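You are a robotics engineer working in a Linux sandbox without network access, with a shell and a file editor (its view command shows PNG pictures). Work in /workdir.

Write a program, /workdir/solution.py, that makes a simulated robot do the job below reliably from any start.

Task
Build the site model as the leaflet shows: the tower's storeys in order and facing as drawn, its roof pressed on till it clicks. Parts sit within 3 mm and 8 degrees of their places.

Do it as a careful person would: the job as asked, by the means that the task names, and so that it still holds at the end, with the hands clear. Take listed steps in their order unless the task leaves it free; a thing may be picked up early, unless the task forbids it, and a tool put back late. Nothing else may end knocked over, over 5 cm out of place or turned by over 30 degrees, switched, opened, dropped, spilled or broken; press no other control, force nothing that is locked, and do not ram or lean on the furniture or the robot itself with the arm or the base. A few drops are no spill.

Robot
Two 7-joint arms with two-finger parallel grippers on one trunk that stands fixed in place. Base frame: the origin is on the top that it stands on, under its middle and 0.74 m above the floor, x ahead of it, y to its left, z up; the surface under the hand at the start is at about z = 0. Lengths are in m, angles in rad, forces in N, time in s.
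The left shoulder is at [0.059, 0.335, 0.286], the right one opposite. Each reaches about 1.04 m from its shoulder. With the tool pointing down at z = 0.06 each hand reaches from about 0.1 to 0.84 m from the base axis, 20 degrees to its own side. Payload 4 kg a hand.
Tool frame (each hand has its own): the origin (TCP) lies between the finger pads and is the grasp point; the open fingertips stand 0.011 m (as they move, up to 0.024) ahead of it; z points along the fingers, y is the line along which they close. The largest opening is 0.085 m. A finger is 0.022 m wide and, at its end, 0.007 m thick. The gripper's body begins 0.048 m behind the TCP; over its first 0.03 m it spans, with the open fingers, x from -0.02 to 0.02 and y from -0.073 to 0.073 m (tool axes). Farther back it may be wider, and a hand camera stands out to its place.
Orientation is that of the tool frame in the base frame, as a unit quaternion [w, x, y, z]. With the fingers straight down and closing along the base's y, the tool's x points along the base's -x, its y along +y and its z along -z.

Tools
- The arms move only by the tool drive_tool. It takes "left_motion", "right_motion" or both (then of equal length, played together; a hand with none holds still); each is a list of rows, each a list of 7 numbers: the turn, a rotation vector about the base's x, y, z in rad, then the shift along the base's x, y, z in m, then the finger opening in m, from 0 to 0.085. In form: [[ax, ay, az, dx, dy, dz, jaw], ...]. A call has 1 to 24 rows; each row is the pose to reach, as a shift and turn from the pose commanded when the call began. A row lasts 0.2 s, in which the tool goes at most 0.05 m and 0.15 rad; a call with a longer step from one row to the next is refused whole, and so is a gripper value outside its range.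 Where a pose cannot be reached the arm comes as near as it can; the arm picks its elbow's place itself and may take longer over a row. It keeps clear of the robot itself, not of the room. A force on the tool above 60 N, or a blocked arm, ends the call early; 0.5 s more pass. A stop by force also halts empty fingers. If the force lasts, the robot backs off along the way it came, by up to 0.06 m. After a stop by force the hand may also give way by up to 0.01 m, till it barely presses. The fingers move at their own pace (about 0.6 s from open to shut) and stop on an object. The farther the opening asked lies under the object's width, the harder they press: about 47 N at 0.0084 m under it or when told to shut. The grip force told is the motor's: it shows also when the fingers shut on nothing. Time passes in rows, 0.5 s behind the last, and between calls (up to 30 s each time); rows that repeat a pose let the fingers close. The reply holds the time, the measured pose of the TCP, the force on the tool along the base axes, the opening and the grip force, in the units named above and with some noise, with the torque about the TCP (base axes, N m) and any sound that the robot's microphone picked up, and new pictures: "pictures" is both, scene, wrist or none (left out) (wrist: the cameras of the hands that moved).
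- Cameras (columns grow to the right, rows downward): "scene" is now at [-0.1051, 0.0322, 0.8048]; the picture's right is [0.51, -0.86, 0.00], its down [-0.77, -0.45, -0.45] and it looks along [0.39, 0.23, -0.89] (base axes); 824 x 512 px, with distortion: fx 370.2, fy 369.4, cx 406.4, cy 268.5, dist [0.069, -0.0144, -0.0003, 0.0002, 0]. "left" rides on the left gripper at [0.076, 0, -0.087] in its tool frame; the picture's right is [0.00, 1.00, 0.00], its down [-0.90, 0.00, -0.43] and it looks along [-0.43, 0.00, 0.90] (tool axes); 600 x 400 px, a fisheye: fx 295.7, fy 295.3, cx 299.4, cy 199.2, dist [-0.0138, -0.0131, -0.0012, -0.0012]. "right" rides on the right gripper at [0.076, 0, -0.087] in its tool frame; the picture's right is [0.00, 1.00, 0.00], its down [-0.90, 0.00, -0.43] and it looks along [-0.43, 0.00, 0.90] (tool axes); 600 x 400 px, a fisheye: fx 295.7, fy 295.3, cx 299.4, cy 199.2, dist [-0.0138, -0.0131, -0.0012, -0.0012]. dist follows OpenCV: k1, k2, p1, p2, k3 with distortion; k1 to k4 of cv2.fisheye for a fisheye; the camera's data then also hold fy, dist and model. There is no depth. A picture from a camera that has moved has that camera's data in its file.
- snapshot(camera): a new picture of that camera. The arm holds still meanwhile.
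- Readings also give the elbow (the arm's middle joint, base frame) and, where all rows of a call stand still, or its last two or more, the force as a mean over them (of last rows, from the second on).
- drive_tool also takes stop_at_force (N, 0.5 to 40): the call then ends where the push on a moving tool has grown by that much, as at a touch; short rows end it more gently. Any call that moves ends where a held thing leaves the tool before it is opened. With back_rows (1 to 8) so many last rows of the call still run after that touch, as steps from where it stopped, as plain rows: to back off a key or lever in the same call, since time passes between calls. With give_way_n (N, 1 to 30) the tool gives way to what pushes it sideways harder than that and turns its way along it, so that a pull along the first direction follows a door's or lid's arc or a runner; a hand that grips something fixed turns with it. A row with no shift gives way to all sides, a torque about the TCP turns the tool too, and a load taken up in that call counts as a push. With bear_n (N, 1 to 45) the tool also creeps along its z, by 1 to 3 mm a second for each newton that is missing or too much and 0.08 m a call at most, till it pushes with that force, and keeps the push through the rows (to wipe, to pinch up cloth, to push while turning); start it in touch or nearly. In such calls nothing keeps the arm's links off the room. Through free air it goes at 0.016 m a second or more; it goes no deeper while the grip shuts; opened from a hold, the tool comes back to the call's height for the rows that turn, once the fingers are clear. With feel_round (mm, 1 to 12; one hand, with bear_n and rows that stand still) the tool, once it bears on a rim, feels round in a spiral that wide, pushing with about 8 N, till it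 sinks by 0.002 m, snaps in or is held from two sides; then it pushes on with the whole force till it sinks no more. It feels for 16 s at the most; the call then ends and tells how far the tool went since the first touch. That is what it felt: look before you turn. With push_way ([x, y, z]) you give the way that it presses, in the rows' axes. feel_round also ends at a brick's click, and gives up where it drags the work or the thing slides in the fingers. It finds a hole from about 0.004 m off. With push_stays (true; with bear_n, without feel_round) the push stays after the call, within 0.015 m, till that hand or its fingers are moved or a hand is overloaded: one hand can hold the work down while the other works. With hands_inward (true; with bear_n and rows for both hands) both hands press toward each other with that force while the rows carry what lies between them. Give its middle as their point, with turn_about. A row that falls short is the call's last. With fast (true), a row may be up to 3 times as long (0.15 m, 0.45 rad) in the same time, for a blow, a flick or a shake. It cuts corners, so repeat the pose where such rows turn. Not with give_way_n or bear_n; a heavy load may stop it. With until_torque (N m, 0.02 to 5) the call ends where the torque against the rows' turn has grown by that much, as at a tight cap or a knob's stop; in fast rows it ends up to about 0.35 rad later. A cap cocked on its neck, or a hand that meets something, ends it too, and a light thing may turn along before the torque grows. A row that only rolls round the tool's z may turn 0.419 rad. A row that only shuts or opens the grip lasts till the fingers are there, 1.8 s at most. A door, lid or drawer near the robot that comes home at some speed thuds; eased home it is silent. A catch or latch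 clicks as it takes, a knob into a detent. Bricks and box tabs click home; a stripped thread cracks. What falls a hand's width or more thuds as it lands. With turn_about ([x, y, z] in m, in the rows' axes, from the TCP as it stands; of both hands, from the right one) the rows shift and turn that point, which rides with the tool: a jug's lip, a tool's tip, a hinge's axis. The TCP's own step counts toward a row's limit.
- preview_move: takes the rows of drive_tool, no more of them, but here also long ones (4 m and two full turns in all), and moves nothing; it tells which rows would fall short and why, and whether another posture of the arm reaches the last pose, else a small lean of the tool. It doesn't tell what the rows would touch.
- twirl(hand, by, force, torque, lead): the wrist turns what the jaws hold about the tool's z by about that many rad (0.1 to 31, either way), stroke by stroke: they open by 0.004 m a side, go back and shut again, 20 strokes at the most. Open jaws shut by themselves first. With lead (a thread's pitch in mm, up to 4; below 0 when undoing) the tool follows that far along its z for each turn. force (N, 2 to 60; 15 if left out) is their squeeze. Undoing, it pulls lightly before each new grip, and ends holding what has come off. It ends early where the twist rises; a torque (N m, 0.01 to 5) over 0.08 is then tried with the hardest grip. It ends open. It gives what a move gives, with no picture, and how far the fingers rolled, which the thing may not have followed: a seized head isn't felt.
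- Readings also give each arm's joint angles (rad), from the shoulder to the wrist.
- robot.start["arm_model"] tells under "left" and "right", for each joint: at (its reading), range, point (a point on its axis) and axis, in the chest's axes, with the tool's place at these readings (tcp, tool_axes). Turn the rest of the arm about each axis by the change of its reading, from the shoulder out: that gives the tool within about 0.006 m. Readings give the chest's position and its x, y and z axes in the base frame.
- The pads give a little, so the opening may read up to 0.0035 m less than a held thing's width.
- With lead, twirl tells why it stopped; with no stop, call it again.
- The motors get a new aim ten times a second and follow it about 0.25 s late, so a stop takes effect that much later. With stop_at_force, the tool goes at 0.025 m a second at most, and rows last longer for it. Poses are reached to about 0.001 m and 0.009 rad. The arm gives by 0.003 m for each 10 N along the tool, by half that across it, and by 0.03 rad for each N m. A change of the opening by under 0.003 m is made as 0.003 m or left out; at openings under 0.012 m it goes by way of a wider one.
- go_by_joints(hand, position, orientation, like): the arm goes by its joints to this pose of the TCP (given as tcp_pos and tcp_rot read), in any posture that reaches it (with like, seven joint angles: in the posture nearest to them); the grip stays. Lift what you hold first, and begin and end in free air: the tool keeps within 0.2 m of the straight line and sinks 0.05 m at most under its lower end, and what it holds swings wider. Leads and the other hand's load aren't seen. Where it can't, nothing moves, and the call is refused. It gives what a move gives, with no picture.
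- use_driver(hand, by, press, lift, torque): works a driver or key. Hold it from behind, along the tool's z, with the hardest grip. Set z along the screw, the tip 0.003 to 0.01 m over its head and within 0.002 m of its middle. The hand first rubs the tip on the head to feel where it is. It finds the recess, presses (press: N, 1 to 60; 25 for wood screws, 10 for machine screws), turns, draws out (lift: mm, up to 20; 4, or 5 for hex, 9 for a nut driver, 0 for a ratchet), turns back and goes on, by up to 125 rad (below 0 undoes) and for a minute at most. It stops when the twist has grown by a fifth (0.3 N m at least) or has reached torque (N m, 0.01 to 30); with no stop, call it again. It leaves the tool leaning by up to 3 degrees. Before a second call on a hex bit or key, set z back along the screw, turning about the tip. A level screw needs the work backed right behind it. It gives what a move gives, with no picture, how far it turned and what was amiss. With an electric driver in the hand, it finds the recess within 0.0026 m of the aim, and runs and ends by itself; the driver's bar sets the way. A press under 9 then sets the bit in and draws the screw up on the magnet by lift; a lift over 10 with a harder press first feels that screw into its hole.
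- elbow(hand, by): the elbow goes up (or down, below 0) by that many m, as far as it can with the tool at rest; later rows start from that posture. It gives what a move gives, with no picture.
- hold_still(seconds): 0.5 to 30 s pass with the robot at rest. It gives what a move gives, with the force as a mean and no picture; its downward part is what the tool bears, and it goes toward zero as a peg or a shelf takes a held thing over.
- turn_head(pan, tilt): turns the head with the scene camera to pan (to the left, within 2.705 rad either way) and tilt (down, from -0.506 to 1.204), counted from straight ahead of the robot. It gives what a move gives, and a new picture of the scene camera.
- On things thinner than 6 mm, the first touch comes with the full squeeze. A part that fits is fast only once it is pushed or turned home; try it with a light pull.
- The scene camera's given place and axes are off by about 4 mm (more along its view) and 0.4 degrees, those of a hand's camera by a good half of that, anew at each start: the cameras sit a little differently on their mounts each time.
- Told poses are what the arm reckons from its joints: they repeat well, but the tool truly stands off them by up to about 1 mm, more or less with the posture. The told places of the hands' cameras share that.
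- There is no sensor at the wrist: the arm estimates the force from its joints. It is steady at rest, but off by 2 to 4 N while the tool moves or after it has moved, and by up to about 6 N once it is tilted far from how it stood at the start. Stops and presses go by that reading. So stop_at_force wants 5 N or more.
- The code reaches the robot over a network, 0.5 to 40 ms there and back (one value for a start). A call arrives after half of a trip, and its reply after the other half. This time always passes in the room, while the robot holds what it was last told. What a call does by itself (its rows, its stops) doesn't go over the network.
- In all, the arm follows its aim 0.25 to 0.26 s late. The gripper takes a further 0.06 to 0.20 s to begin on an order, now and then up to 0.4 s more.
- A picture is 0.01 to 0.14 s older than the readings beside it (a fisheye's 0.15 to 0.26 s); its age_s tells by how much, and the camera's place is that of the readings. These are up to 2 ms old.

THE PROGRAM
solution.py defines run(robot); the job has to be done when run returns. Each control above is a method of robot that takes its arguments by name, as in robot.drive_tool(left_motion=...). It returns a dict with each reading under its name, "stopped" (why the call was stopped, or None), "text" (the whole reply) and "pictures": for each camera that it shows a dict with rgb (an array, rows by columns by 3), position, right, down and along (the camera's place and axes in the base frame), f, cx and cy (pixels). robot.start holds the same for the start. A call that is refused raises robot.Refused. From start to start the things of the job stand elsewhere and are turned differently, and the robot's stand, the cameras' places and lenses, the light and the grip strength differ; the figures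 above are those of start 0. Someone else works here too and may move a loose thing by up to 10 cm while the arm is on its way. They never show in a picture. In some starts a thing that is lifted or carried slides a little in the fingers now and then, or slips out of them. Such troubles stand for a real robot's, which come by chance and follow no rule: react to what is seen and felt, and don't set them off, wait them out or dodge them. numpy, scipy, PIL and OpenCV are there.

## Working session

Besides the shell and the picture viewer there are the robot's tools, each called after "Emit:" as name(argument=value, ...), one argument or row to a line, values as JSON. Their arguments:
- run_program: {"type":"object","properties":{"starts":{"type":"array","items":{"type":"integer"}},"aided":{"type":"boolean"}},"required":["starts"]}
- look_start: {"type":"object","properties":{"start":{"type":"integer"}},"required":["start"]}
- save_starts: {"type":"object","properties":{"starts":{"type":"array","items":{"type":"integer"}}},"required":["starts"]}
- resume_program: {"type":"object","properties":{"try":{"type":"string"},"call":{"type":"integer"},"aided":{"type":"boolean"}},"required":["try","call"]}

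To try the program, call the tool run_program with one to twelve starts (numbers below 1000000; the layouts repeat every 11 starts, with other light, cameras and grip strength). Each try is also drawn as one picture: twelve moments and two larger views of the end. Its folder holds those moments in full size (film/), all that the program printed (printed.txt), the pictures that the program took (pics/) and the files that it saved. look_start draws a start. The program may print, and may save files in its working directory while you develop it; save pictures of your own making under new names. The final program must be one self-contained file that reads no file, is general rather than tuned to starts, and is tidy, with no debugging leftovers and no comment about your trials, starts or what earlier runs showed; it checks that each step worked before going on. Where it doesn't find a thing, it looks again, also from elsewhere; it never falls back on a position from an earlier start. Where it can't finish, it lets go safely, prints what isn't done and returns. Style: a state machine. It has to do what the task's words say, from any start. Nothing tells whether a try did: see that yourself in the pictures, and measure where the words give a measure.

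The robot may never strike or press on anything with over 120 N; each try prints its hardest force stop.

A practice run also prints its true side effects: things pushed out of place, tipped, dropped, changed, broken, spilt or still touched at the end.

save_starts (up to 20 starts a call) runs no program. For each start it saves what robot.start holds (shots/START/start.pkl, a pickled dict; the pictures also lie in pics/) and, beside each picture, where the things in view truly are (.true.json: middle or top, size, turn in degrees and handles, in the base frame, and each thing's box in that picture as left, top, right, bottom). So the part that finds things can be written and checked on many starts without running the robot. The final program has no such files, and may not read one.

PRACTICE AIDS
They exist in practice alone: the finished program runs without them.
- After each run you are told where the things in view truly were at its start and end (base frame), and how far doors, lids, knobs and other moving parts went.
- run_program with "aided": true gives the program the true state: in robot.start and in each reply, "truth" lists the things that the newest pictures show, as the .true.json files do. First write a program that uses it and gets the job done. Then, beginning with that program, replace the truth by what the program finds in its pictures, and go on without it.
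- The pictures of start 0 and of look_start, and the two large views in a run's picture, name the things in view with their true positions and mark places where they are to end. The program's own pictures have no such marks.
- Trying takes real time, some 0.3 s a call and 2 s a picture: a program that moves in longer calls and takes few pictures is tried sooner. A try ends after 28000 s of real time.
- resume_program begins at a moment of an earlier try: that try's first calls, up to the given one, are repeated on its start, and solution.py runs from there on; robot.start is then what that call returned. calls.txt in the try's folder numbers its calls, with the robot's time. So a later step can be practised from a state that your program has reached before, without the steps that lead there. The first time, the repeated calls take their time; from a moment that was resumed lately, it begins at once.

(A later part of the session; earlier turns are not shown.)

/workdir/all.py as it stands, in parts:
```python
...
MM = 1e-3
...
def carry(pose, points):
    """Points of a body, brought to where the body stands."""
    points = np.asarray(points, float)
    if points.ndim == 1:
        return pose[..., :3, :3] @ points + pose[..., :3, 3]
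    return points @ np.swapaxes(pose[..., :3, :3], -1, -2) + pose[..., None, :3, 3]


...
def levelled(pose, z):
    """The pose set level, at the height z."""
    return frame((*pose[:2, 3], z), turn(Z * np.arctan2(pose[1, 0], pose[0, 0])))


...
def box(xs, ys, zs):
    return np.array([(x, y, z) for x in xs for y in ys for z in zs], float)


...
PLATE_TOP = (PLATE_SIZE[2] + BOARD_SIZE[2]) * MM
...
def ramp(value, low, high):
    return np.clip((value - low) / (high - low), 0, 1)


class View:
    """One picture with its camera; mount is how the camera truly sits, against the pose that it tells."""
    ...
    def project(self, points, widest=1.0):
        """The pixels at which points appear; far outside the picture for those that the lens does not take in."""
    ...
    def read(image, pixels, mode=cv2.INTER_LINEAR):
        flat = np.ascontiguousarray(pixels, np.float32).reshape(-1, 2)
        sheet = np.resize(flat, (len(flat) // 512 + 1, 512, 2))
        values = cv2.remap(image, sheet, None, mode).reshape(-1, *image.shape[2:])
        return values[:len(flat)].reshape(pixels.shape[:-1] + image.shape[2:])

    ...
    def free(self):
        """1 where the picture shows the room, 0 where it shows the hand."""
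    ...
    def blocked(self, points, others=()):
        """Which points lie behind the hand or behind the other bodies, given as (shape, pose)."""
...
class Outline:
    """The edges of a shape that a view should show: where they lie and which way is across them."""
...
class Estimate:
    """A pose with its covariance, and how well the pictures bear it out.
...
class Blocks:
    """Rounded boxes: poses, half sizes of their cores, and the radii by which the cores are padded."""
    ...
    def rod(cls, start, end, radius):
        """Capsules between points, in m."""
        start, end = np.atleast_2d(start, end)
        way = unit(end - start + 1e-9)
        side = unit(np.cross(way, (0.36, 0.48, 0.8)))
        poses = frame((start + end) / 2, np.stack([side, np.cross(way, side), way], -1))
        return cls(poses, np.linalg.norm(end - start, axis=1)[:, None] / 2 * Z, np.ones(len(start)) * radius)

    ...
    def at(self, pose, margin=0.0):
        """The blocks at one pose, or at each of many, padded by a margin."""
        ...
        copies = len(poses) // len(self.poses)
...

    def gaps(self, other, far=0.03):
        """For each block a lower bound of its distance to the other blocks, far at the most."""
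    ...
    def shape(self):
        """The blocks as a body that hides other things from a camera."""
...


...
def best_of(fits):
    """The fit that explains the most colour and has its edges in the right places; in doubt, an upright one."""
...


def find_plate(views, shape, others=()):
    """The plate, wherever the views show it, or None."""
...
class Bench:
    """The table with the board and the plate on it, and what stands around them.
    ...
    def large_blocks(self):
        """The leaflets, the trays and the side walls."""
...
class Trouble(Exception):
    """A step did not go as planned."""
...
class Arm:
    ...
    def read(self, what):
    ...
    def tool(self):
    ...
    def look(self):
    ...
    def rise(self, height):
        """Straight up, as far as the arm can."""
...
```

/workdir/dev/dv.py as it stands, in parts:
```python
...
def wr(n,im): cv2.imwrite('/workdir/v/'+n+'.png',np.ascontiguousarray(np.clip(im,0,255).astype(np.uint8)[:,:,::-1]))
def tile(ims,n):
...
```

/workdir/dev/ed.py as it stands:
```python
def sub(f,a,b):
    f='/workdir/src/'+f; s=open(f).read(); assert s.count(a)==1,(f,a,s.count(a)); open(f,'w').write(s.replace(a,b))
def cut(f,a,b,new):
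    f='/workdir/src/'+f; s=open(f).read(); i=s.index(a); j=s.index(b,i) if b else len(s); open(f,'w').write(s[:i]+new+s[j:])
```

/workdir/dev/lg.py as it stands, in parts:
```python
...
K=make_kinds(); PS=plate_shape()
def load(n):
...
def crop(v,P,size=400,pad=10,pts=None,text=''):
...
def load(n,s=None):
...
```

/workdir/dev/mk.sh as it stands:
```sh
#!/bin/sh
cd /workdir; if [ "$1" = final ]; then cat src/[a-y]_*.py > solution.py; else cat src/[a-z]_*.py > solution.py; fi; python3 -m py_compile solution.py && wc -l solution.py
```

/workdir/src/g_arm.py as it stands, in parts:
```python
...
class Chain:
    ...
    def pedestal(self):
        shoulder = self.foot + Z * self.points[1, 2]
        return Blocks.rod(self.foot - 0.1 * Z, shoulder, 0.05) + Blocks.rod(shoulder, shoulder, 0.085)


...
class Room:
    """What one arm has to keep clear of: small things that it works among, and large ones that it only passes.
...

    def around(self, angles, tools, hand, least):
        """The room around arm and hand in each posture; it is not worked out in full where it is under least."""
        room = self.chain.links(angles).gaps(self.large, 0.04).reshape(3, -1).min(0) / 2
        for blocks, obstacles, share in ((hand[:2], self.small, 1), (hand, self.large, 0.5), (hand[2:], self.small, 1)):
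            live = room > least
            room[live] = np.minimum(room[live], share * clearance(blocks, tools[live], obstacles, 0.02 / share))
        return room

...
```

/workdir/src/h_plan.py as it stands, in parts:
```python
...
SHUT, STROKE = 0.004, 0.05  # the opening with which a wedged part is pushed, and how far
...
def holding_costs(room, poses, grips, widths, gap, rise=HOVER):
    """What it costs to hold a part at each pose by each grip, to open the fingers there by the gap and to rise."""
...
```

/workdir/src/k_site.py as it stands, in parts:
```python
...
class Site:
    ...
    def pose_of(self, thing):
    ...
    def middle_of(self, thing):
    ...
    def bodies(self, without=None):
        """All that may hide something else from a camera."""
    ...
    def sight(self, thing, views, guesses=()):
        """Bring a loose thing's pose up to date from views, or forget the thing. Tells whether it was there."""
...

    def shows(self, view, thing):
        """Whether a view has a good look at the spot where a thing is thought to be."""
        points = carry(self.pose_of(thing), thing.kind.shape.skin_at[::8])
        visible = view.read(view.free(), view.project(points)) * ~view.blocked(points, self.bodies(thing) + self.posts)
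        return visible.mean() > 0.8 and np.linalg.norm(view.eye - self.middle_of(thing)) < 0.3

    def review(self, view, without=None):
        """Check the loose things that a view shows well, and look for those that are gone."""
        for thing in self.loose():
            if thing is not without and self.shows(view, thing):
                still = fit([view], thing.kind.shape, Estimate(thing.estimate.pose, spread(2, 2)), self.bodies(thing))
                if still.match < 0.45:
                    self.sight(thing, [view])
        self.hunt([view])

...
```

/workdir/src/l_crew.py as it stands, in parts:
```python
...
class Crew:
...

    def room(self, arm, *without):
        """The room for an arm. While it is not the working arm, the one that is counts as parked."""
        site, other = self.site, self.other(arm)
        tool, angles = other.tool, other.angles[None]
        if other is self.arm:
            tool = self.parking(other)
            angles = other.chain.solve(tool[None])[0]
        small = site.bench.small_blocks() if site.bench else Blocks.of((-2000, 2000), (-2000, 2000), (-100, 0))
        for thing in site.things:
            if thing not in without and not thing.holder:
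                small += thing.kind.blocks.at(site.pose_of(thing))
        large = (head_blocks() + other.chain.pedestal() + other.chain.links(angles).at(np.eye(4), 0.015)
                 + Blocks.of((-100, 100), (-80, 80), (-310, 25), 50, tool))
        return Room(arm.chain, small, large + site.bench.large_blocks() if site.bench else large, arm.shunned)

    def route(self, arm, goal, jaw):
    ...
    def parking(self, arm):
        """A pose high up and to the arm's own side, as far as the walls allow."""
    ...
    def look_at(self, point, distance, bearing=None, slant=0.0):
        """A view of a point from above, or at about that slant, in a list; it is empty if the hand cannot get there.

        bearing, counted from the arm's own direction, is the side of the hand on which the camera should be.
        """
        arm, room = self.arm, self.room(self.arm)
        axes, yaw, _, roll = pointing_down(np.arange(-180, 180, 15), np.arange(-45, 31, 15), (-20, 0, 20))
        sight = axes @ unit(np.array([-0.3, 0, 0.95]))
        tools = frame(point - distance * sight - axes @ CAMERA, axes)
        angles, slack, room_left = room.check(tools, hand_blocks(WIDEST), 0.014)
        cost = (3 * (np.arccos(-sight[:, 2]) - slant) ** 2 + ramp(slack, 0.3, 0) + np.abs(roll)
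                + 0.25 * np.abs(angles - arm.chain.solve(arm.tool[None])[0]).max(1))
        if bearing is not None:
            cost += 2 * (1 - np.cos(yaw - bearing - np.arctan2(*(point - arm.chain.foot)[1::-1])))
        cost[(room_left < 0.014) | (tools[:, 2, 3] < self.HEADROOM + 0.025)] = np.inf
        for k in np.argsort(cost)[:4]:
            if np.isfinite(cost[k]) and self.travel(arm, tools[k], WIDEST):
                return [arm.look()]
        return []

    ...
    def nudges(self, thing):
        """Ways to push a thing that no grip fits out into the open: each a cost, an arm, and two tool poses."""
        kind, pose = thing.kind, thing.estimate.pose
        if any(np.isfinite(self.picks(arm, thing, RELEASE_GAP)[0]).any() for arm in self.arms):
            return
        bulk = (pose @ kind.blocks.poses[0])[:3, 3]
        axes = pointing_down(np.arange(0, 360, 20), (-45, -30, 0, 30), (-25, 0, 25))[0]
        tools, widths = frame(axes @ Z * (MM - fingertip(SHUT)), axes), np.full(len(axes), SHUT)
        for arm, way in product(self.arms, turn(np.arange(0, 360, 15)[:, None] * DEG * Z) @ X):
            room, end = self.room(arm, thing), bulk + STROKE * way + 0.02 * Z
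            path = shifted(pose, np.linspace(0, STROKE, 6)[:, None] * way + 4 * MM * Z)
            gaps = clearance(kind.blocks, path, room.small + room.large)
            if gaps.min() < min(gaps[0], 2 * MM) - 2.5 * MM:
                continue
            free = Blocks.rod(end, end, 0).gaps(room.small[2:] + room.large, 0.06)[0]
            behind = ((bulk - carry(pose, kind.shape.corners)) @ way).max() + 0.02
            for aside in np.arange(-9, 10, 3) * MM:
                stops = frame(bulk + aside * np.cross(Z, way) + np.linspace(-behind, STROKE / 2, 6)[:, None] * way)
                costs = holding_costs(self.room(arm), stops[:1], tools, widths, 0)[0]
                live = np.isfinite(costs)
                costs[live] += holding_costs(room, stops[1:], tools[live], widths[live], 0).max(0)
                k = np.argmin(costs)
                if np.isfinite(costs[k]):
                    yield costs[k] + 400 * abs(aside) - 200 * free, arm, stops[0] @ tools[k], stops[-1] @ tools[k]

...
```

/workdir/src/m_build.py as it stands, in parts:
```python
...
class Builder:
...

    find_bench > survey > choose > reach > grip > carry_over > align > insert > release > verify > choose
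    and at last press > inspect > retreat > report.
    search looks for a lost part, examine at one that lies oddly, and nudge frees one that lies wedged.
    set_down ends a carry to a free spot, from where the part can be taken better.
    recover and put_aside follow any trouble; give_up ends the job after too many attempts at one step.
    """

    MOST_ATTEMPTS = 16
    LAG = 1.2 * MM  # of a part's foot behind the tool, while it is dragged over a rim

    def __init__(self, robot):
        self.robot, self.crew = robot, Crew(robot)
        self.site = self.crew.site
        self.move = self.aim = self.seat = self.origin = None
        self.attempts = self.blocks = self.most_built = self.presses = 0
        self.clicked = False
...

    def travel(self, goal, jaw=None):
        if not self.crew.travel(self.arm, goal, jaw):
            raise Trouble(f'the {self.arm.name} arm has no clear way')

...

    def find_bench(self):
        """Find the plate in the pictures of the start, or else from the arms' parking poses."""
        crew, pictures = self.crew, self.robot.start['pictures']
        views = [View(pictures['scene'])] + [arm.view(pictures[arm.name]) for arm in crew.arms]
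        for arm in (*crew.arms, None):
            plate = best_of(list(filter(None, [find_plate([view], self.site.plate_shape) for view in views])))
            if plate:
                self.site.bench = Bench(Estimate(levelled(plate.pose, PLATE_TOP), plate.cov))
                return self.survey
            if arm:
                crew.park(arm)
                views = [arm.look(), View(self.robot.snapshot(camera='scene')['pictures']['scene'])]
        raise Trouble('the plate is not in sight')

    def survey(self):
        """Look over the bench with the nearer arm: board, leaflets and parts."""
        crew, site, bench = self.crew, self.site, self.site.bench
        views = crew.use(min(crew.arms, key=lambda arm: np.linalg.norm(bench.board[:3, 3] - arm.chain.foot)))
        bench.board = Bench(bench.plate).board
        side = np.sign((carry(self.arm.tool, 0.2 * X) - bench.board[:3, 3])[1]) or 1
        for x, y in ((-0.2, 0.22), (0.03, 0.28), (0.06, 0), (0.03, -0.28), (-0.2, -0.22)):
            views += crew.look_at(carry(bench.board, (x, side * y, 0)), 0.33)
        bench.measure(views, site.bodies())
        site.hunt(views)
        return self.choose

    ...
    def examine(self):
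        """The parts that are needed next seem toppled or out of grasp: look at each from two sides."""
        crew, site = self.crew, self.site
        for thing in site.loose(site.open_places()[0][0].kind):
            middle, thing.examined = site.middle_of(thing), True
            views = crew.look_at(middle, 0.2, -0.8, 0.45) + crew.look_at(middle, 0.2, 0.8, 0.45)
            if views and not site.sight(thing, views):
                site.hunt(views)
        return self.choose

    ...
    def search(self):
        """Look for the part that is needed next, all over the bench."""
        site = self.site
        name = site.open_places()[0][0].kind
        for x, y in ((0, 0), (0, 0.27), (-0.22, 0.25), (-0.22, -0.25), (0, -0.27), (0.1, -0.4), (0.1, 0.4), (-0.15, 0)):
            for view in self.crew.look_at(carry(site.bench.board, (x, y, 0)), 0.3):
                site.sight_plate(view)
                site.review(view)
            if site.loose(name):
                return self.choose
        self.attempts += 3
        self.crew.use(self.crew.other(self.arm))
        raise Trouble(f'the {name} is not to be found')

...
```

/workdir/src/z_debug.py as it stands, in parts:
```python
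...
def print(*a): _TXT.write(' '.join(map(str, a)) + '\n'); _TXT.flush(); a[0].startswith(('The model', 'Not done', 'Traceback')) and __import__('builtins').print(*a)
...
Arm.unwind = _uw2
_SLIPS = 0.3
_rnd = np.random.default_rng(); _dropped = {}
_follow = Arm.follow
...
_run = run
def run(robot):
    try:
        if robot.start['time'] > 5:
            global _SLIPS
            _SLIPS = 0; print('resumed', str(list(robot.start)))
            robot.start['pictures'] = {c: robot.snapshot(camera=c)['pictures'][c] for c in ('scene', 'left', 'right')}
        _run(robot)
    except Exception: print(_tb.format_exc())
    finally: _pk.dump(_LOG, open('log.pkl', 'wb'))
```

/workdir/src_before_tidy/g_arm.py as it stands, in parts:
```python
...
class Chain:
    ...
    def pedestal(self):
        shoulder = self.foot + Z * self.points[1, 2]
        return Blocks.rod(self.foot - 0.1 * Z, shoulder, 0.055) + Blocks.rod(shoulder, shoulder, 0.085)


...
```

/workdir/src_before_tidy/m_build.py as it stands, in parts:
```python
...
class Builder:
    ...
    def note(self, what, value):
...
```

Emit:
resume_program(
  try="027_start159",
  call=259,
  aided=true,
)

```text
start 159: the program ran to its end; ended at 540 s after 46 calls; force stops 0; side effects: none; picture: runs/028_start159/film.png
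truly, at the start (base frame, m): orange storey block middle [0.457, 0.38, 0.018], turned 124.0 degrees; white storey block middle [0.125, 0.468, 0.011], turned -71.0 degrees; teal storey block middle [0.264, 0.583, 0.019], turned -154.0 degrees; white storey block middle [0.342, 0.473, 0.019], turned -136.0 degrees; blue storey block middle [0.434, 0.538, 0.019], turned 44.0 degrees; market hall middle [0.417, 0.181, 0.027], turned -100.0 degrees; planetarium dome middle [0.254, -0.046, 0.026], turned -96.0 degrees; foot bridge middle [0.431, 0.085, 0.017], turned 126.0 degrees; model tree middle [0.233, 0.035, 0.032], turned 153.0 degrees; model tree middle [0.125, 0.259, 0.024], turned 124.0 degrees; model tree middle [0.166, 0.201, 0.024], turned -96.0 degrees; tower roof middle [0.38, 0.637, 0.024], turned 115.0 degrees; site model leaflet middle [0.585, 0.081, 0.133], turned -90.0 degrees; control board leaflet middle [0.622, 0.525, 0.133], turned -90.0 degrees; site plate middle [0.286, 0.3, 0.077], turned -90.0 degrees; model kit board middle [0.323, 0.3, 0.009], turned -90.0 degrees
truly, at the end (base frame, m): orange storey block middle [0.457, 0.38, 0.018], turned 124.0 degrees; white storey block middle [0.125, 0.468, 0.011], turned -71.0 degrees; teal storey block middle [0.264, 0.583, 0.019], turned -154.0 degrees; white storey block middle [0.342, 0.473, 0.019], turned -136.0 degrees; blue storey block middle [0.434, 0.538, 0.019], turned 44.0 degrees; market hall middle [0.332, 0.234, 0.048], turned -90.0 degrees; planetarium dome middle [0.244, 0.216, 0.05], turned -153.0 degrees; foot bridge middle [0.241, 0.296, 0.048], turned 90.0 degrees; model tree middle [0.23, 0.401, 0.053], turned 104.0 degrees; model tree middle [0.23, 0.358, 0.053], turned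 59.0 degrees; model tree middle [0.108, 0.299, 0.012], turned 125.0 degrees; tower roof middle [0.38, 0.637, 0.023], turned 115.0 degrees; site plate middle [0.286, 0.3, 0.077], turned -90.0 degrees; model kit board middle [0.323, 0.3, 0.009], turned -90.0 degrees; control board leaflet middle [0.622, 0.525, 0.133], turned -90.0 degrees; site model leaflet middle [0.585, 0.081, 0.133], turned -90.0 degrees
Not done: hall, dome, bridge, tree, tree, tree, orange storey, white storey, teal storey, white storey, blue storey, roof
```

```bash
cd /workdir && cut -c1-220 runs/028_start159/debug.txt | head -50; cat runs/028_start159/calls.txt | tail -48 | head -20
```

```text
resumed ['stopped', 'text', 'time', 'left_tcp_pos', 'left_tcp_rot', 'left_contact_force', 'left_torque', 'left_opening', 'left_grip_force', 'left_joint angles', 'left_elbow', 'right_tcp_pos', 'right_tcp_rot', 'right_cont
find_bench: the right arm has no clear way to park
[507.6] recover (cpu 0.0) lacking ['hall', 'dome', 'bridge', 'tree', 'orange storey', 'white storey', 'teal storey', 'blue storey', 'roof']
find_bench: the right arm has no clear way to park
[507.6] recover (cpu 0.0) lacking ['hall', 'dome', 'bridge', 'tree', 'orange storey', 'white storey', 'teal storey', 'blue storey', 'roof']
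find_bench: the right arm has no clear way to park
[507.6] recover (cpu 0.0) lacking ['hall', 'dome', 'bridge', 'tree', 'orange storey', 'white storey', 'teal storey', 'blue storey', 'roof']
find_bench: the right arm has no clear way to park
[507.6] recover (cpu 0.0) lacking ['hall', 'dome', 'bridge', 'tree', 'orange storey', 'white storey', 'teal storey', 'blue storey', 'roof']
find_bench: the right arm has no clear way to park
[507.6] recover (cpu 0.0) lacking ['hall', 'dome', 'bridge', 'tree', 'orange storey', 'white storey', 'teal storey', 'blue storey', 'roof']
find_bench: the right arm has no clear way to park
[507.6] recover (cpu 0.0) lacking ['hall', 'dome', 'bridge', 'tree', 'orange storey', 'white storey', 'teal storey', 'blue storey', 'roof']
find_bench: the right arm has no clear way to park
[507.6] recover (cpu 0.0) lacking ['hall', 'dome', 'bridge', 'tree', 'orange storey', 'white storey', 'teal storey', 'blue storey', 'roof']
find_bench: the right arm has no clear way to park
[507.6] recover (cpu 0.0) lacking ['hall', 'dome', 'bridge', 'tree', 'orange storey', 'white storey', 'teal storey', 'blue storey', 'roof']
find_bench: the right arm has no clear way to park
[507.6] recover (cpu 0.0) lacking ['hall', 'dome', 'bridge', 'tree', 'orange storey', 'white storey', 'teal storey', 'blue storey', 'roof']
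find_bench: the right arm has no clear way to park
[507.6] recover (cpu 0.0) lacking ['hall', 'dome', 'bridge', 'tree', 'orange storey', 'white storey', 'teal storey', 'blue storey', 'roof']
find_bench: the right arm has no clear way to park
[507.6] recover (cpu 0.0) lacking ['hall', 'dome', 'bridge', 'tree', 'orange storey', 'white storey', 'teal storey', 'blue storey', 'roof']
find_bench: the right arm has no clear way to park
[507.6] recover (cpu 0.0) lacking ['hall', 'dome', 'bridge', 'tree', 'orange storey', 'white storey', 'teal storey', 'blue storey', 'roof']
find_bench: the right arm has no clear way to park
[507.6] recover (cpu 0.0) lacking ['hall', 'dome', 'bridge', 'tree', 'orange storey', 'white storey', 'teal storey', 'blue storey', 'roof']
find_bench: the right arm has no clear way to park
[507.6] recover (cpu 0.0) lacking ['hall', 'dome', 'bridge', 'tree', 'orange storey', 'white storey', 'teal storey', 'blue storey', 'roof']
find_bench: the right arm has no clear way to park
[507.6] recover (cpu 0.0) lacking ['hall', 'dome', 'bridge', 'tree', 'orange storey', 'white storey', 'teal storey', 'blue storey', 'roof']
find_bench: the right arm has no clear way to park
[507.6] recover (cpu 0.0) lacking ['hall', 'dome', 'bridge', 'tree', 'orange storey', 'white storey', 'teal storey', 'blue storey', 'roof']
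find_bench: the right arm has no clear way to park
[507.6] recover (cpu 0.0) lacking ['hall', 'dome', 'bridge', 'tree', 'orange storey', 'white storey', 'teal storey', 'blue storey', 'roof']
find_bench: the right arm has no clear way to park
[507.6] recover (cpu 0.0) lacking ['hall', 'dome', 'bridge', 'tree', 'orange storey', 'white storey', 'teal storey', 'blue storey', 'roof']
find_bench: the right arm has no clear way to park
[507.6] recover (cpu 0.0) lacking ['hall', 'dome', 'bridge', 'tree', 'orange storey', 'white storey', 'teal storey', 'blue storey', 'roof']
find_bench: the right arm has no clear way to park
[507.6] recover (cpu 0.0) lacking ['hall', 'dome', 'bridge', 'tree', 'orange storey', 'white storey', 'teal storey', 'blue storey', 'roof']
find_bench: the right arm has no clear way to park
[507.6] give_up (cpu 0.0) 
[507.6] retreat (cpu 0.0) 
Not done: hall, dome, bridge, tree, tree, tree, orange storey, white storey, teal storey, white storey, blue storey, roof
[507.6] report (cpu 0.0) 
258 504.2 s drive_tool
259 504.2 s snapshot
260 504.3 s snapshot
261 504.3 s snapshot
262 504.4 s snapshot
263 507.6 s drive_tool
264 507.6 s snapshot
265 507.7 s snapshot
266 509.4 s snapshot
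267 509.4 s snapshot
268 511.0 s snapshot
269 511.1 s snapshot
270 512.7 s snapshot
271 512.8 s snapshot
272 514.3 s snapshot
273 514.4 s snapshot
274 516.0 s snapshot
275 516.0 s snapshot
276 517.6 s snapshot
277 517.7 s snapshot
```

```bash
cd /workdir && cat > /tmp/e.py <<'E'
exec(open('/workdir/dev/ed.py').read())
cut('m_build.py',"    def find_bench(self):","    def survey(self):",'''    def find_bench(self):
        """Find the plate, and with it the bench."""
        for view in self.outlooks():
            plate = best_of(list(filter(None, [find_plate([each], self.site.plate_shape) for each in view])))
            if plate:
                self.site.bench = Bench(Estimate(levelled(plate.pose, PLATE_TOP), plate.cov))
                return self.survey
        self.attempts += 6
        raise Trouble('the plate is not in sight')

'''.replace("for view in self.outlooks()","for views in self.outlooks()").replace("[each]","[view]").replace("for each in view]","for view in views]"))
sub('m_build.py',"    def travel(self, goal, jaw=None):",'''    def outlooks(self):
        """Views in which to seek the plate: those of the start, then from the parked hands, then of the turned head."""
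        crew, pictures = self.crew, self.robot.start['pictures']
        yield [View(pictures['scene'])] + [arm.view(pictures[arm.name]) for arm in crew.arms]
        for arm in crew.arms:
            arm.rise(0.3 - arm.tool[2, 3])
        for arm in 2 * crew.arms:
            crew.travel(arm, crew.parking(arm))
        yield [arm.look() for arm in crew.arms]
        for pan in (0.7, -0.7, 0.0):
            yield [View(self.robot.turn_head(pan=pan, tilt=1.1)['pictures']['scene'])]

    def travel(self, goal, jaw=None):''')
sub('m_build.py',"        self.attempts += 6\n","        self.attempts += 6\n")
sub('z_debug.py',"        _run(robot)","""        if _BLIND:
            for p in robot.start['pictures'].values(): p['rgb'] = np.full_like(p['rgb'], 128)
        _run(robot)""")
sub('z_debug.py',"_SLIPS = 0.3","_SLIPS = 0.3\n_BLIND = False")
E
python3 /tmp/e.py; python3 dev/lint.py; sh dev/mk.sh; cat > /tmp/t4.py <<'E'
exec(open('/workdir/dev/lg.py').read())
L=load(28,159); print(len(L))
v=view(L[0]); ims=[(v.rgb*255).astype(np.uint8)]
fs=sorted(glob.glob('/workdir/runs/028_start159/pics/*scene.png'))[-1:]
ims+=[cv2.imread(f)[:,:,::-1] for f in fs]
wr('fb',tile(ims,2))
E
python3 /tmp/t4.py
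```

```text
never read: ['_']
no docstring: ['bridge_shape', 'plate_shape', 'storey', 'passable']
2289 solution.py
21
```

View /workdir/v/fb.png

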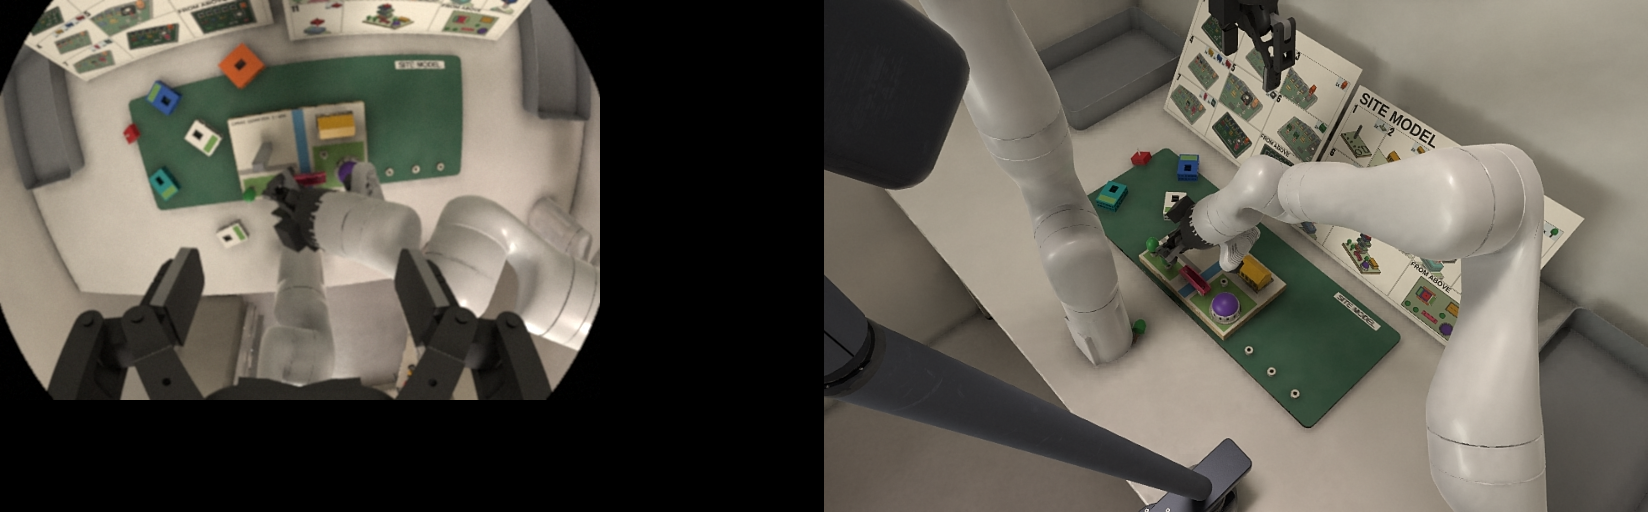

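```bash
cd /workdir && cat > /tmp/e.py <<'E'
exec(open('/workdir/dev/ed.py').read())
sub('m_build.py',"""        for arm in 2 * crew.arms:
            crew.travel""","""        hindered = [arm for arm in crew.arms if not crew.travel(arm, crew.parking(arm))]
        for arm in hindered:
            crew.travel""")
E
python3 /tmp/e.py; sh dev/mk.sh
```

```text
2290 solution.py
```

Emit:
resume_program(
  try="027_start159",
  call=259,
  aided=true,
)

```text
start 159: the program ran to its end; ended at 1000 s after 230 calls; force stops 0; side effects: none; picture: runs/029_start159/film.png
truly, at the start (base frame, m): orange storey block middle [0.457, 0.38, 0.018], turned 124.0 degrees; white storey block middle [0.125, 0.468, 0.011], turned -71.0 degrees; teal storey block middle [0.264, 0.583, 0.019], turned -154.0 degrees; white storey block middle [0.342, 0.473, 0.019], turned -136.0 degrees; blue storey block middle [0.434, 0.538, 0.019], turned 44.0 degrees; market hall middle [0.417, 0.181, 0.027], turned -100.0 degrees; planetarium dome middle [0.254, -0.046, 0.026], turned -96.0 degrees; foot bridge middle [0.431, 0.085, 0.017], turned 126.0 degrees; model tree middle [0.233, 0.035, 0.032], turned 153.0 degrees; model tree middle [0.125, 0.259, 0.024], turned 124.0 degrees; model tree middle [0.166, 0.201, 0.024], turned -96.0 degrees; tower roof middle [0.38, 0.637, 0.024], turned 115.0 degrees; site model leaflet middle [0.585, 0.081, 0.133], turned -90.0 degrees; control board leaflet middle [0.622, 0.525, 0.133], turned -90.0 degrees; site plate middle [0.286, 0.3, 0.077], turned -90.0 degrees; model kit board middle [0.323, 0.3, 0.009], turned -90.0 degrees
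truly, at the end (base frame, m): orange storey block middle [0.458, 0.38, 0.018], turned 124.0 degrees; white storey block middle [0.327, 0.09, 0.019], turned 90.0 degrees; teal storey block middle [0.264, 0.583, 0.019], turned -154.0 degrees; white storey block middle [0.342, 0.473, 0.019], turned -136.0 degrees; blue storey block middle [0.434, 0.538, 0.019], turned 44.0 degrees; market hall middle [0.332, 0.234, 0.048], turned -90.0 degrees; planetarium dome middle [0.243, 0.216, 0.05], turned 180.0 degrees; foot bridge middle [0.241, 0.296, 0.048], turned 90.0 degrees; model tree middle [0.23, 0.4, 0.053], turned 104.0 degrees; model tree middle [0.282, 0.26, 0.053], turned 149.0 degrees; model tree middle [0.182, 0.301, 0.012], turned -36.0 degrees; tower roof middle [0.38, 0.637, 0.023], turned 115.0 degrees
Not done: tree, orange storey, white storey, teal storey, white storey, blue storey, roof
```

```bash
cd /workdir && grep -vE "feel|elbow|aligning|confirm True|: True off|^resumed|\] (grip|carry_over|reach)" runs/029_start159/debug.txt | cut -c1-170 | head -70
```

```text
[504.2] find_bench (cpu 0.8) 
[517.4] survey (cpu 31.6) mount [-0.04 -2.15 -1.07 -0.23  0.06 -0.06]
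    yellow [330. 235.  49.] yaw 90 tilt 1 m0.76 c0.82
    purple [243. 217.  52.] yaw 26 tilt 1 m0.68 c0.83
    pink [239. 296.  48.] yaw 89 tilt 2 m0.67 c0.67
    green [228. 359.  55.] yaw 0 tilt 6 m0.88 c0.61
    green [106. 299.  13.] yaw -176 tilt 88 m0.84 c0.53
    green [229. 401.  55.] yaw 0 tilt 3 m0.76 c0.57
    orange [455. 380.  19.] yaw 34 tilt 11 m0.77 c0.97
    teal [263. 582.  20.] yaw -154 tilt 0 m0.74 c0.72
    blue [432. 537.  20.] yaw 44 tilt 0 m0.56 c0.60
    red [378. 636.  24.] yaw 114 tilt 20 m0.86 c0.73
    white [124. 468.  12.] yaw -70 tilt 1 m0.81 c0.88
    white [340. 473.  20.] yaw -135 tilt 0 m0.62 c0.83
[545.4] choose (cpu 0.4) >>> yellow left cost 2.4 w58 tilt 7 direct at [330. 235.  49.] up 1.00
    SLID inhand [ 0.33  0.11  2.08  0.25  3.14 -0.01] m0.95 SLID
[596.8] choose (cpu 0.4) >>> purple left cost 3.2 w50 tilt 22 direct at [243. 217.  52.] up 1.00
[616.0] choose (cpu 0.6) >>> pink right cost 3.3 w18 tilt -7 direct at [239. 296.  48.] up 1.00
[658.4] choose (cpu 5.5) >>> green right cost 2.1 w24 tilt 15 direct at [229. 401.  55.] up 1.00
[689.9] choose (cpu 4.3) >>> green right cost 1.4 w24 tilt 22 direct at [228. 359.  55.] up 0.99
[725.6] choose (cpu 2.1) 
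[725.6] examine (cpu 0.5) green [107. 300.  11.] up 0.03 m0.82
[732.6] choose (cpu 4.2) 
    nudge right to [ 92. 247.  28.]: False F [0.0, 3.6, 4.1]
    nudge right to [147. 302.  28.]: False F [1.1, 2.5, 4.3]
[732.6] nudge (cpu 3.8) 
[753.6] recover (cpu 1.9) lacking []
[761.7] choose (cpu 2.3) 
[761.7] examine (cpu 0.6) green [119. 324.  11.] up 0.00 m0.76
[772.2] choose (cpu 5.1) 
    nudge right to [126. 266.  28.]: False F [1.0, 2.6, 2.9]
    nudge right to [145. 339.  28.]: False F [1.5, 0.9, 4.4]
[772.2] nudge (cpu 3.6) 
[793.4] recover (cpu 0.5) lacking []
[799.9] choose (cpu 2.3) 
[799.9] examine (cpu 2.3) green [123. 363.  12.] up 0.02 m0.83
[812.3] choose (cpu 2.2) 
[812.3] examine (cpu 0.4) green [123. 362.  11.] up 0.02 m0.81
[818.9] choose (cpu 5.4) >>> white left cost 36.5 w42 tilt 37 STAGE [0.33 0.09 0.01] at [124. 468.  12.] up 1.00
[853.7] set_down (cpu 0.1) 
[859.6] choose (cpu 4.3) >>> green left cost 10.4 w24 tilt -45 STAGE [ 0.26 -0.06  0.  ] at [123. 362.  11.] up 0.02
      ~ left hand out of reach, approached as far as the arm can: row 10 (row 10: the arm would meet the robot's body; short by 0.03 m and 0.105 rad)
reach: the left arm did not get through (it fell short)
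[873.8] recover (cpu 0.3) lacking []
[880.5] choose (cpu 4.5) 
      ~ right hand out of reach, approached as far as the arm can: row 21 (row 21: the arm would meet the robot's body; short by 0.013 m and 0.017 rad)
nudge: the right arm did not get through (it fell short)
[898.0] recover (cpu 0.4) lacking []
[902.5] choose (cpu 2.4) 
[902.5] examine (cpu 0.6) green [124. 362.  12.] up 0.01 m0.84
[911.3] choose (cpu 2.4) >>> green left cost 13.6 w24 tilt -52 STAGE [ 0.26 -0.06  0.  ] at [124. 362.  12.] up 0.01
[924.2] choose (cpu 4.6) 
    nudge left to [109. 402.  30.]: False F [1.0, 1.6, -0.4]
    nudge left to [150. 361.  30.]: False F [2.1, 2.5, -0.6]
[924.2] nudge (cpu 3.3) 
[940.8] recover (cpu 1.5) lacking []
[947.2] choose (cpu 2.4) 
[947.2] examine (cpu 4.3) 
[960.9] choose (cpu 0.0) 
[960.9] search (cpu 3.5) lacking []
[976.8] choose (cpu 2.4) 
[976.8] examine (cpu 3.1) 
[993.8] give_up (cpu 0.0) 
[993.8] retreat (cpu 0.1) 
Not done: tree, orange storey, white storey, teal storey, white storey, blue storey, roof
[1000.4] report (cpu 0.0) 
```

View /workdir/runs/029_start159/film.png

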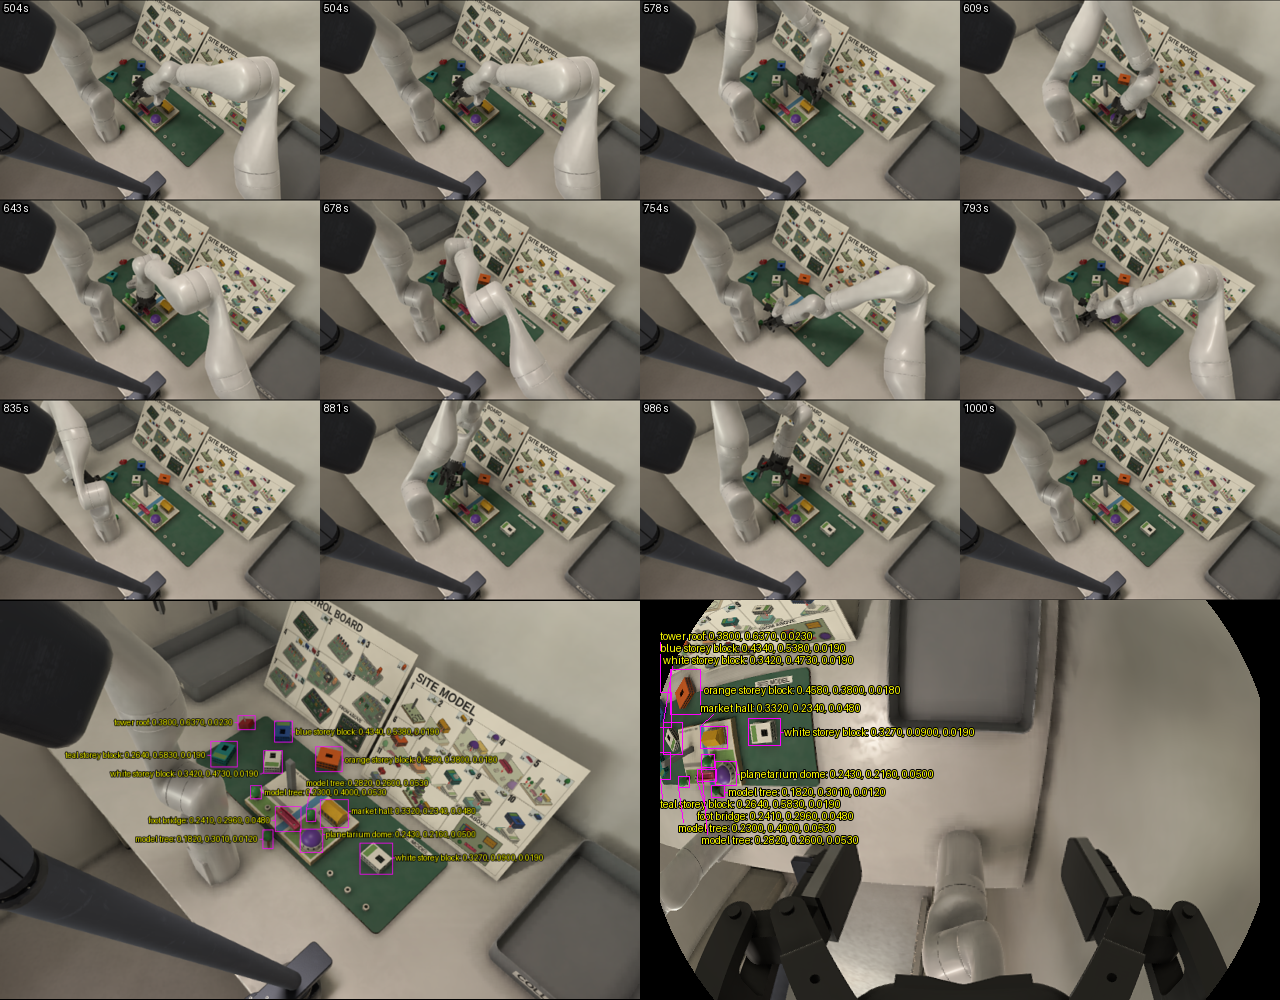

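```bash
cd /workdir && cat > /tmp/t5.py <<'E'
exec(open('/workdir/dev/lg.py').read())
L=load(29,159); print([(i,e['state']) for i,e in enumerate(L)][-9:])
ims=[]
for i in range(len(L)-7,len(L)):
    e=L[i]; v=view(e); t=[t for t in e['things'] if t[0]=='tree' and not t[2]]
    tr=[x for x in (e['truth'] or []) if 'tree' in x['name']] if isinstance(e['truth'],list) else []
    print(i,e['state'],e['arm'],(v.eye*1e3).round(),[(carry(x[1],K['tree'].shape.middle)*1e3).round() for x in t],[x[1][:3,2].round(2) for x in t])
    P=np.array([.182,.301,.012])+box((-.05,.05),(-.05,.05),(0,))
    ims.append(crop(v,P,300,pts=Outline(v,K['tree'].shape,t[0][1]).points if t else None,text='%d %s'%(i,e['state'])))
wr('ex',tile(ims,4))
E
python3 /tmp/t5.py
```

```text
[(58, 'reach'), (59, 'recover'), (60, 'examine'), (61, 'examine'), (62, 'search'), (63, 'search'), (64, 'search'), (65, 'examine'), (66, 'examine')]
60 examine left [269. 215. 169.] [array([180., 301.,  12.])] [array([0.58, 0.81, 0.04])]
61 examine left [337. 316. 136.] [array([180., 301.,  12.])] [array([0.58, 0.81, 0.04])]
62 search left [414. 300. 295.] [] []
63 search left [321. 585. 309.] [] []
64 search left [ 87. 545. 308.] [] []
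65 examine left [289. 196. 145.] [array([184., 301.,  11.])] [array([0.29, 0.88, 0.37])]
66 examine left [341. 316. 135.] [array([184., 301.,  11.])] [array([0.29, 0.88, 0.37])]
```

View /workdir/v/ex.png

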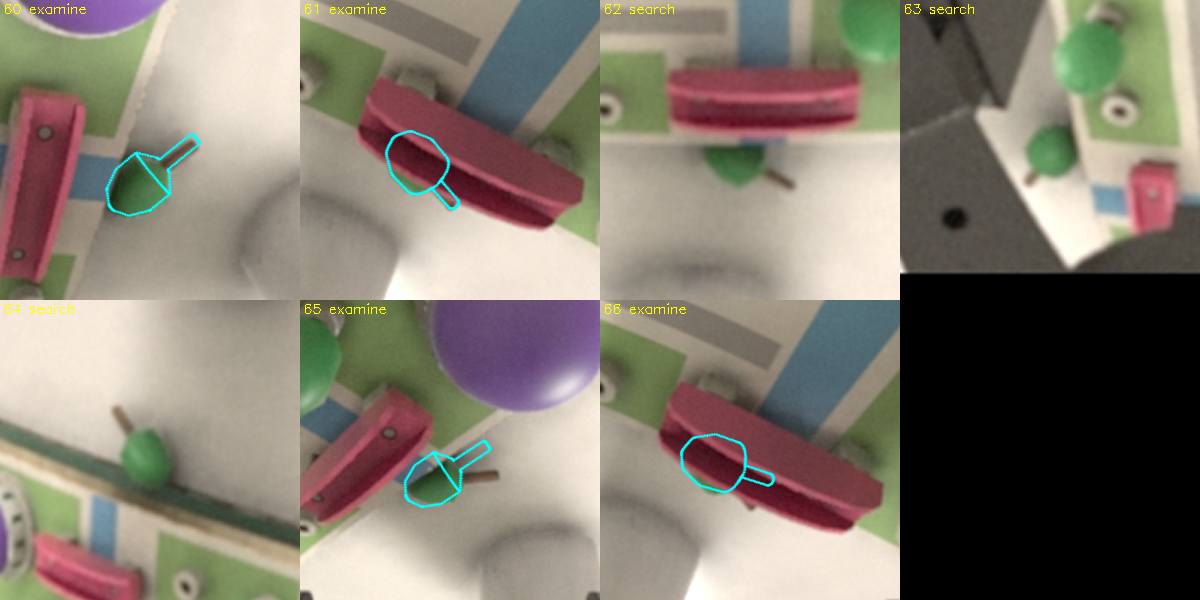

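```bash
cd /workdir && cat > /tmp/e.py <<'E'
exec(open('/workdir/dev/ed.py').read())
sub('g_arm.py',"Blocks.rod(self.foot - 0.1 * Z, shoulder, 0.05)","Blocks.rod(self.foot - 0.1 * Z, shoulder, 0.055)")
sub('l_crew.py',"""            room, end = self.room(arm, thing), bulk + STROKE * way + 0.02 * Z
""","""            room, end = self.room(arm, thing).eased(), bulk + STROKE * way + 0.02 * Z
""")
sub('l_crew.py',"holding_costs(self.room(arm), stops[:1]","holding_costs(self.room(arm).eased(), stops[:1]")
sub('g_arm.py',"""    def around(self, angles""",'''    def eased(self):
        """The room without the padding that the large things have, for a slow move close to them."""
        self.large = self.large.at(np.eye(4), -5 * MM)
        return self

    def around(self, angles''')
sub('l_crew.py',"""        cost = (3 * (np.arccos(-sight[:, 2]) - slant) ** 2 + ramp(slack, 0.3, 0) + np.abs(roll)
""","""        hidden = Blocks.rod(point - 0.045 * sight, point - distance * sight, 0).gaps(room.small) < 5 * MM
        cost = (3 * (np.arccos(-sight[:, 2]) - slant) ** 2 + ramp(slack, 0.3, 0) + np.abs(roll) + 1.5 * hidden
""")
cut('k_site.py',"    def shows(self","    def review(self",'''    def visible(self, view, thing):
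        """What share of a thing a view takes in, if the thing is where it is thought to be."""
        points = carry(self.pose_of(thing), thing.kind.shape.skin_at[::8])
        hidden = view.blocked(points, self.bodies(thing) + self.posts)
        return (view.read(view.free(), view.project(points)) * ~hidden).mean()

''')
sub('k_site.py',"""            if thing is not without and self.shows(view, thing):
""","""            near = np.linalg.norm(view.eye - self.middle_of(thing)) < 0.3
            if thing is not without and near and self.visible(view, thing) > 0.8:
""")
sub('m_build.py',"""            if views and not site.sight(thing, views):
""","""            views = [view for view in views if site.visible(view, thing) > 0.5]
            if views and not site.sight(thing, views):
""")
sub('m_build.py',"MOST_ATTEMPTS = 16","MOST_ATTEMPTS = 30  # at one step")
sub('m_build.py',"self.attempts += 6","self.attempts += 10")
sub('m_build.py',"self.attempts += 3","self.attempts += 6")
E
python3 /tmp/e.py; python3 dev/lint.py; sh dev/mk.sh; python3 dev/walls4.py
```

```text
never read: ['_']
no docstring: ['bridge_shape', 'plate_shape', 'storey', 'passable']
2298 solution.py
27 159 [107. 300.  11.] [0.82 0.58 0.02] n4 r 45° tilt29 ok 2s
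21 37 [ 301. -287.   40.] [-0.41  0.91  0.01] NONE
21 38 [316. 303.  40.] [-0.6   0.8   0.04] grip
24 143 [112. 316.   2.] [-0.82 -0.57  0.09] NONE
24 145 [  30. -396.   11.] [ 0.67  0.74 -0.02] grip
   -120 ['n13 r 165° tilt29 STILL 3s', 'NONE', 'n2 r 165° tilt38 STILL 2s', 'NONE', 'n12 r 165° tilt29 STILL 3s']
   -70 ['n37 r 15° tilt29 ok 3s', 'n7 r -149° tilt29 ok 3s', 'n8 r -150° tilt29 ok 3s', 'n7 r -150° tilt29 ok 3s', 'n28 r -150° tilt29 ok 3s']
   -20 ['n24 r 59° tilt45 ok 3s', 'n4 r 59° tilt45 STILL 3s', 'n5 r 59° tilt45 STILL 3s', 'n3 r 60° tilt45 STILL 2s', 'n28 r 59° tilt45 STILL 3s']
   30 ['n2 l -45° tilt38 STILL 3s', 'NONE', 'NONE', 'NONE', 'n1 l -45° tilt38 ok 3s']
   80 ['n13 l 0° tilt38 STILL 2s', 'NONE', 'NONE', 'NONE', 'n13 l 0° tilt38 ok 2s']
```

```bash
cd /workdir && cat > /tmp/e.py <<'E'
exec(open('/workdir/dev/ed.py').read())
cut('g_arm.py',"    def eased(self","    def around(self","")
sub('l_crew.py',"""    def room(self, arm, *without):
        \"\"\"The room for an arm. While it is not the working arm, the one that is counts as parked.\"\"\"
""","""    def room(self, arm, *without, closer=0.0):
        \"\"\"The room for an arm, if it may come that much closer than usual to the large things.

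        While it is not the working arm, the one that is counts as parked.
        \"\"\"
""")
sub('l_crew.py',"""        return Room(arm.chain, small, large + site.bench.large_blocks() if site.bench else large, arm.shunned)
""","""        if site.bench:
            large += site.bench.large_blocks()
        return Room(arm.chain, small, large.at(np.eye(4), -closer), arm.shunned)
""")
sub('l_crew.py',"self.room(arm, thing).eased()","self.room(arm, thing, closer=5 * MM)")
sub('l_crew.py',"self.room(arm).eased()","self.room(arm, closer=5 * MM)")
E
python3 /tmp/e.py; python3 dev/lint.py; sh dev/mk.sh
```

```text
never read: ['_']
no docstring: ['bridge_shape', 'plate_shape', 'storey', 'passable']
2298 solution.py
```

Emit:
resume_program(
  try="027_start159",
  call=259,
  aided=true,
)

```text
start 159: the program ran to its end; ended at 1172 s after 368 calls; force stops 0; side effects: none; picture: runs/030_start159/film.png
truly, at the start (base frame, m): orange storey block middle [0.457, 0.38, 0.018], turned 124.0 degrees; white storey block middle [0.125, 0.468, 0.011], turned -71.0 degrees; teal storey block middle [0.264, 0.583, 0.019], turned -154.0 degrees; white storey block middle [0.342, 0.473, 0.019], turned -136.0 degrees; blue storey block middle [0.434, 0.538, 0.019], turned 44.0 degrees; market hall middle [0.417, 0.181, 0.027], turned -100.0 degrees; planetarium dome middle [0.254, -0.046, 0.026], turned -96.0 degrees; foot bridge middle [0.431, 0.085, 0.017], turned 126.0 degrees; model tree middle [0.233, 0.035, 0.032], turned 153.0 degrees; model tree middle [0.125, 0.259, 0.024], turned 124.0 degrees; model tree middle [0.166, 0.201, 0.024], turned -96.0 degrees; tower roof middle [0.38, 0.637, 0.024], turned 115.0 degrees; site model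 leaflet middle [0.585, 0.081, 0.133], turned -90.0 degrees; control board leaflet middle [0.622, 0.525, 0.133], turned -90.0 degrees; site plate middle [0.286, 0.3, 0.077], turned -90.0 degrees; model kit board middle [0.323, 0.3, 0.009], turned -90.0 degrees
truly, at the end (base frame, m): orange storey block middle [0.308, 0.356, 0.04], turned 90.0 degrees; white storey block middle [0.308, 0.345, 0.106], turned -90.0 degrees; teal storey block middle [0.308, 0.367, 0.084], turned 90.0 degrees; white storey block middle [0.308, 0.346, 0.062], turned -90.0 degrees; blue storey block middle [0.308, 0.367, 0.128], turned 90.0 degrees; market hall middle [0.332, 0.234, 0.048], turned -90.0 degrees; planetarium dome middle [0.243, 0.216, 0.05], turned -150.0 degrees; foot bridge middle [0.241, 0.296, 0.048], turned 90.0 degrees; model tree middle [0.23, 0.4, 0.053], turned 104.0 degrees; model tree middle [0.281, 0.26, 0.053], turned 149.0 degrees; model tree middle [0.229, 0.358, 0.053], turned -135.0 degrees; tower roof middle [0.308, 0.357, 0.157], turned -90.0 degrees
The model is built.
```

```bash
cd /workdir && grep -E "nudge|>>> green|examine|~" runs/030_start159/debug.txt | cut -c1-150 | head -20; sed -i 's/^_BLIND = .*/_BLIND = True/; s/^_SLIPS = .*/_SLIPS = 0.2/' src/z_debug.py && sh dev/mk.sh
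```

```text
[654.1] choose (cpu 5.8) >>> green right cost 2.1 w24 tilt 15 direct at [228. 400.  55.] up 1.00
[684.9] choose (cpu 4.4) >>> green right cost 1.4 w24 tilt 22 direct at [228. 358.  55.] up 1.00
[715.0] examine (cpu 0.5) green [108. 299.  12.] up 0.02 m0.84
    nudge right to [ 90. 251.  32.]: False F [1.1, 2.2, 2.0]
    nudge right to [145. 305.  32.]: False F [1.9, 1.3, 3.3]
[721.6] nudge (cpu 3.1) 
[749.1] examine (cpu 2.4) green [141. 335.  11.] up 0.05 m0.87
[762.8] examine (cpu 0.7) green [141. 334.  12.] up 0.04 m0.82
[775.8] choose (cpu 2.4) >>> green right cost 16.8 w24 tilt -75 STAGE [0.33 0.11 0.02] at [141. 334.  12.] up 0.04
[804.6] choose (cpu 4.9) >>> green left cost 7.1 w24 tilt 37 direct at [326.  91.  21.] up 0.02
      ~ heard: thud / stopped in row 11 (left hand): the held thing left the tool; the commanded pose is now the measured one
[834.8] examine (cpu 1.1) green [337.  98.  21.] up 0.02 m0.76
[847.5] choose (cpu 5.2) >>> green left cost 6.6 w24 tilt -45 STAGE [0.33 0.09 0.01] at [337.  98.  21.] up 0.02
[881.5] choose (cpu 5.0) >>> green left cost 14.2 w24 tilt -89 STAGE [0.33 0.11 0.02] at [335. 115.  20.] up 0.02
[911.6] choose (cpu 4.6) >>> green left cost 6.2 w24 tilt 37 direct at [327.  90.  20.] up 0.02
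      ~ heard: thud / stopped in row 8 (left hand): the held thing left the tool; the commanded pose is now the measured one
      ~ heard: snap
2298 solution.py
```

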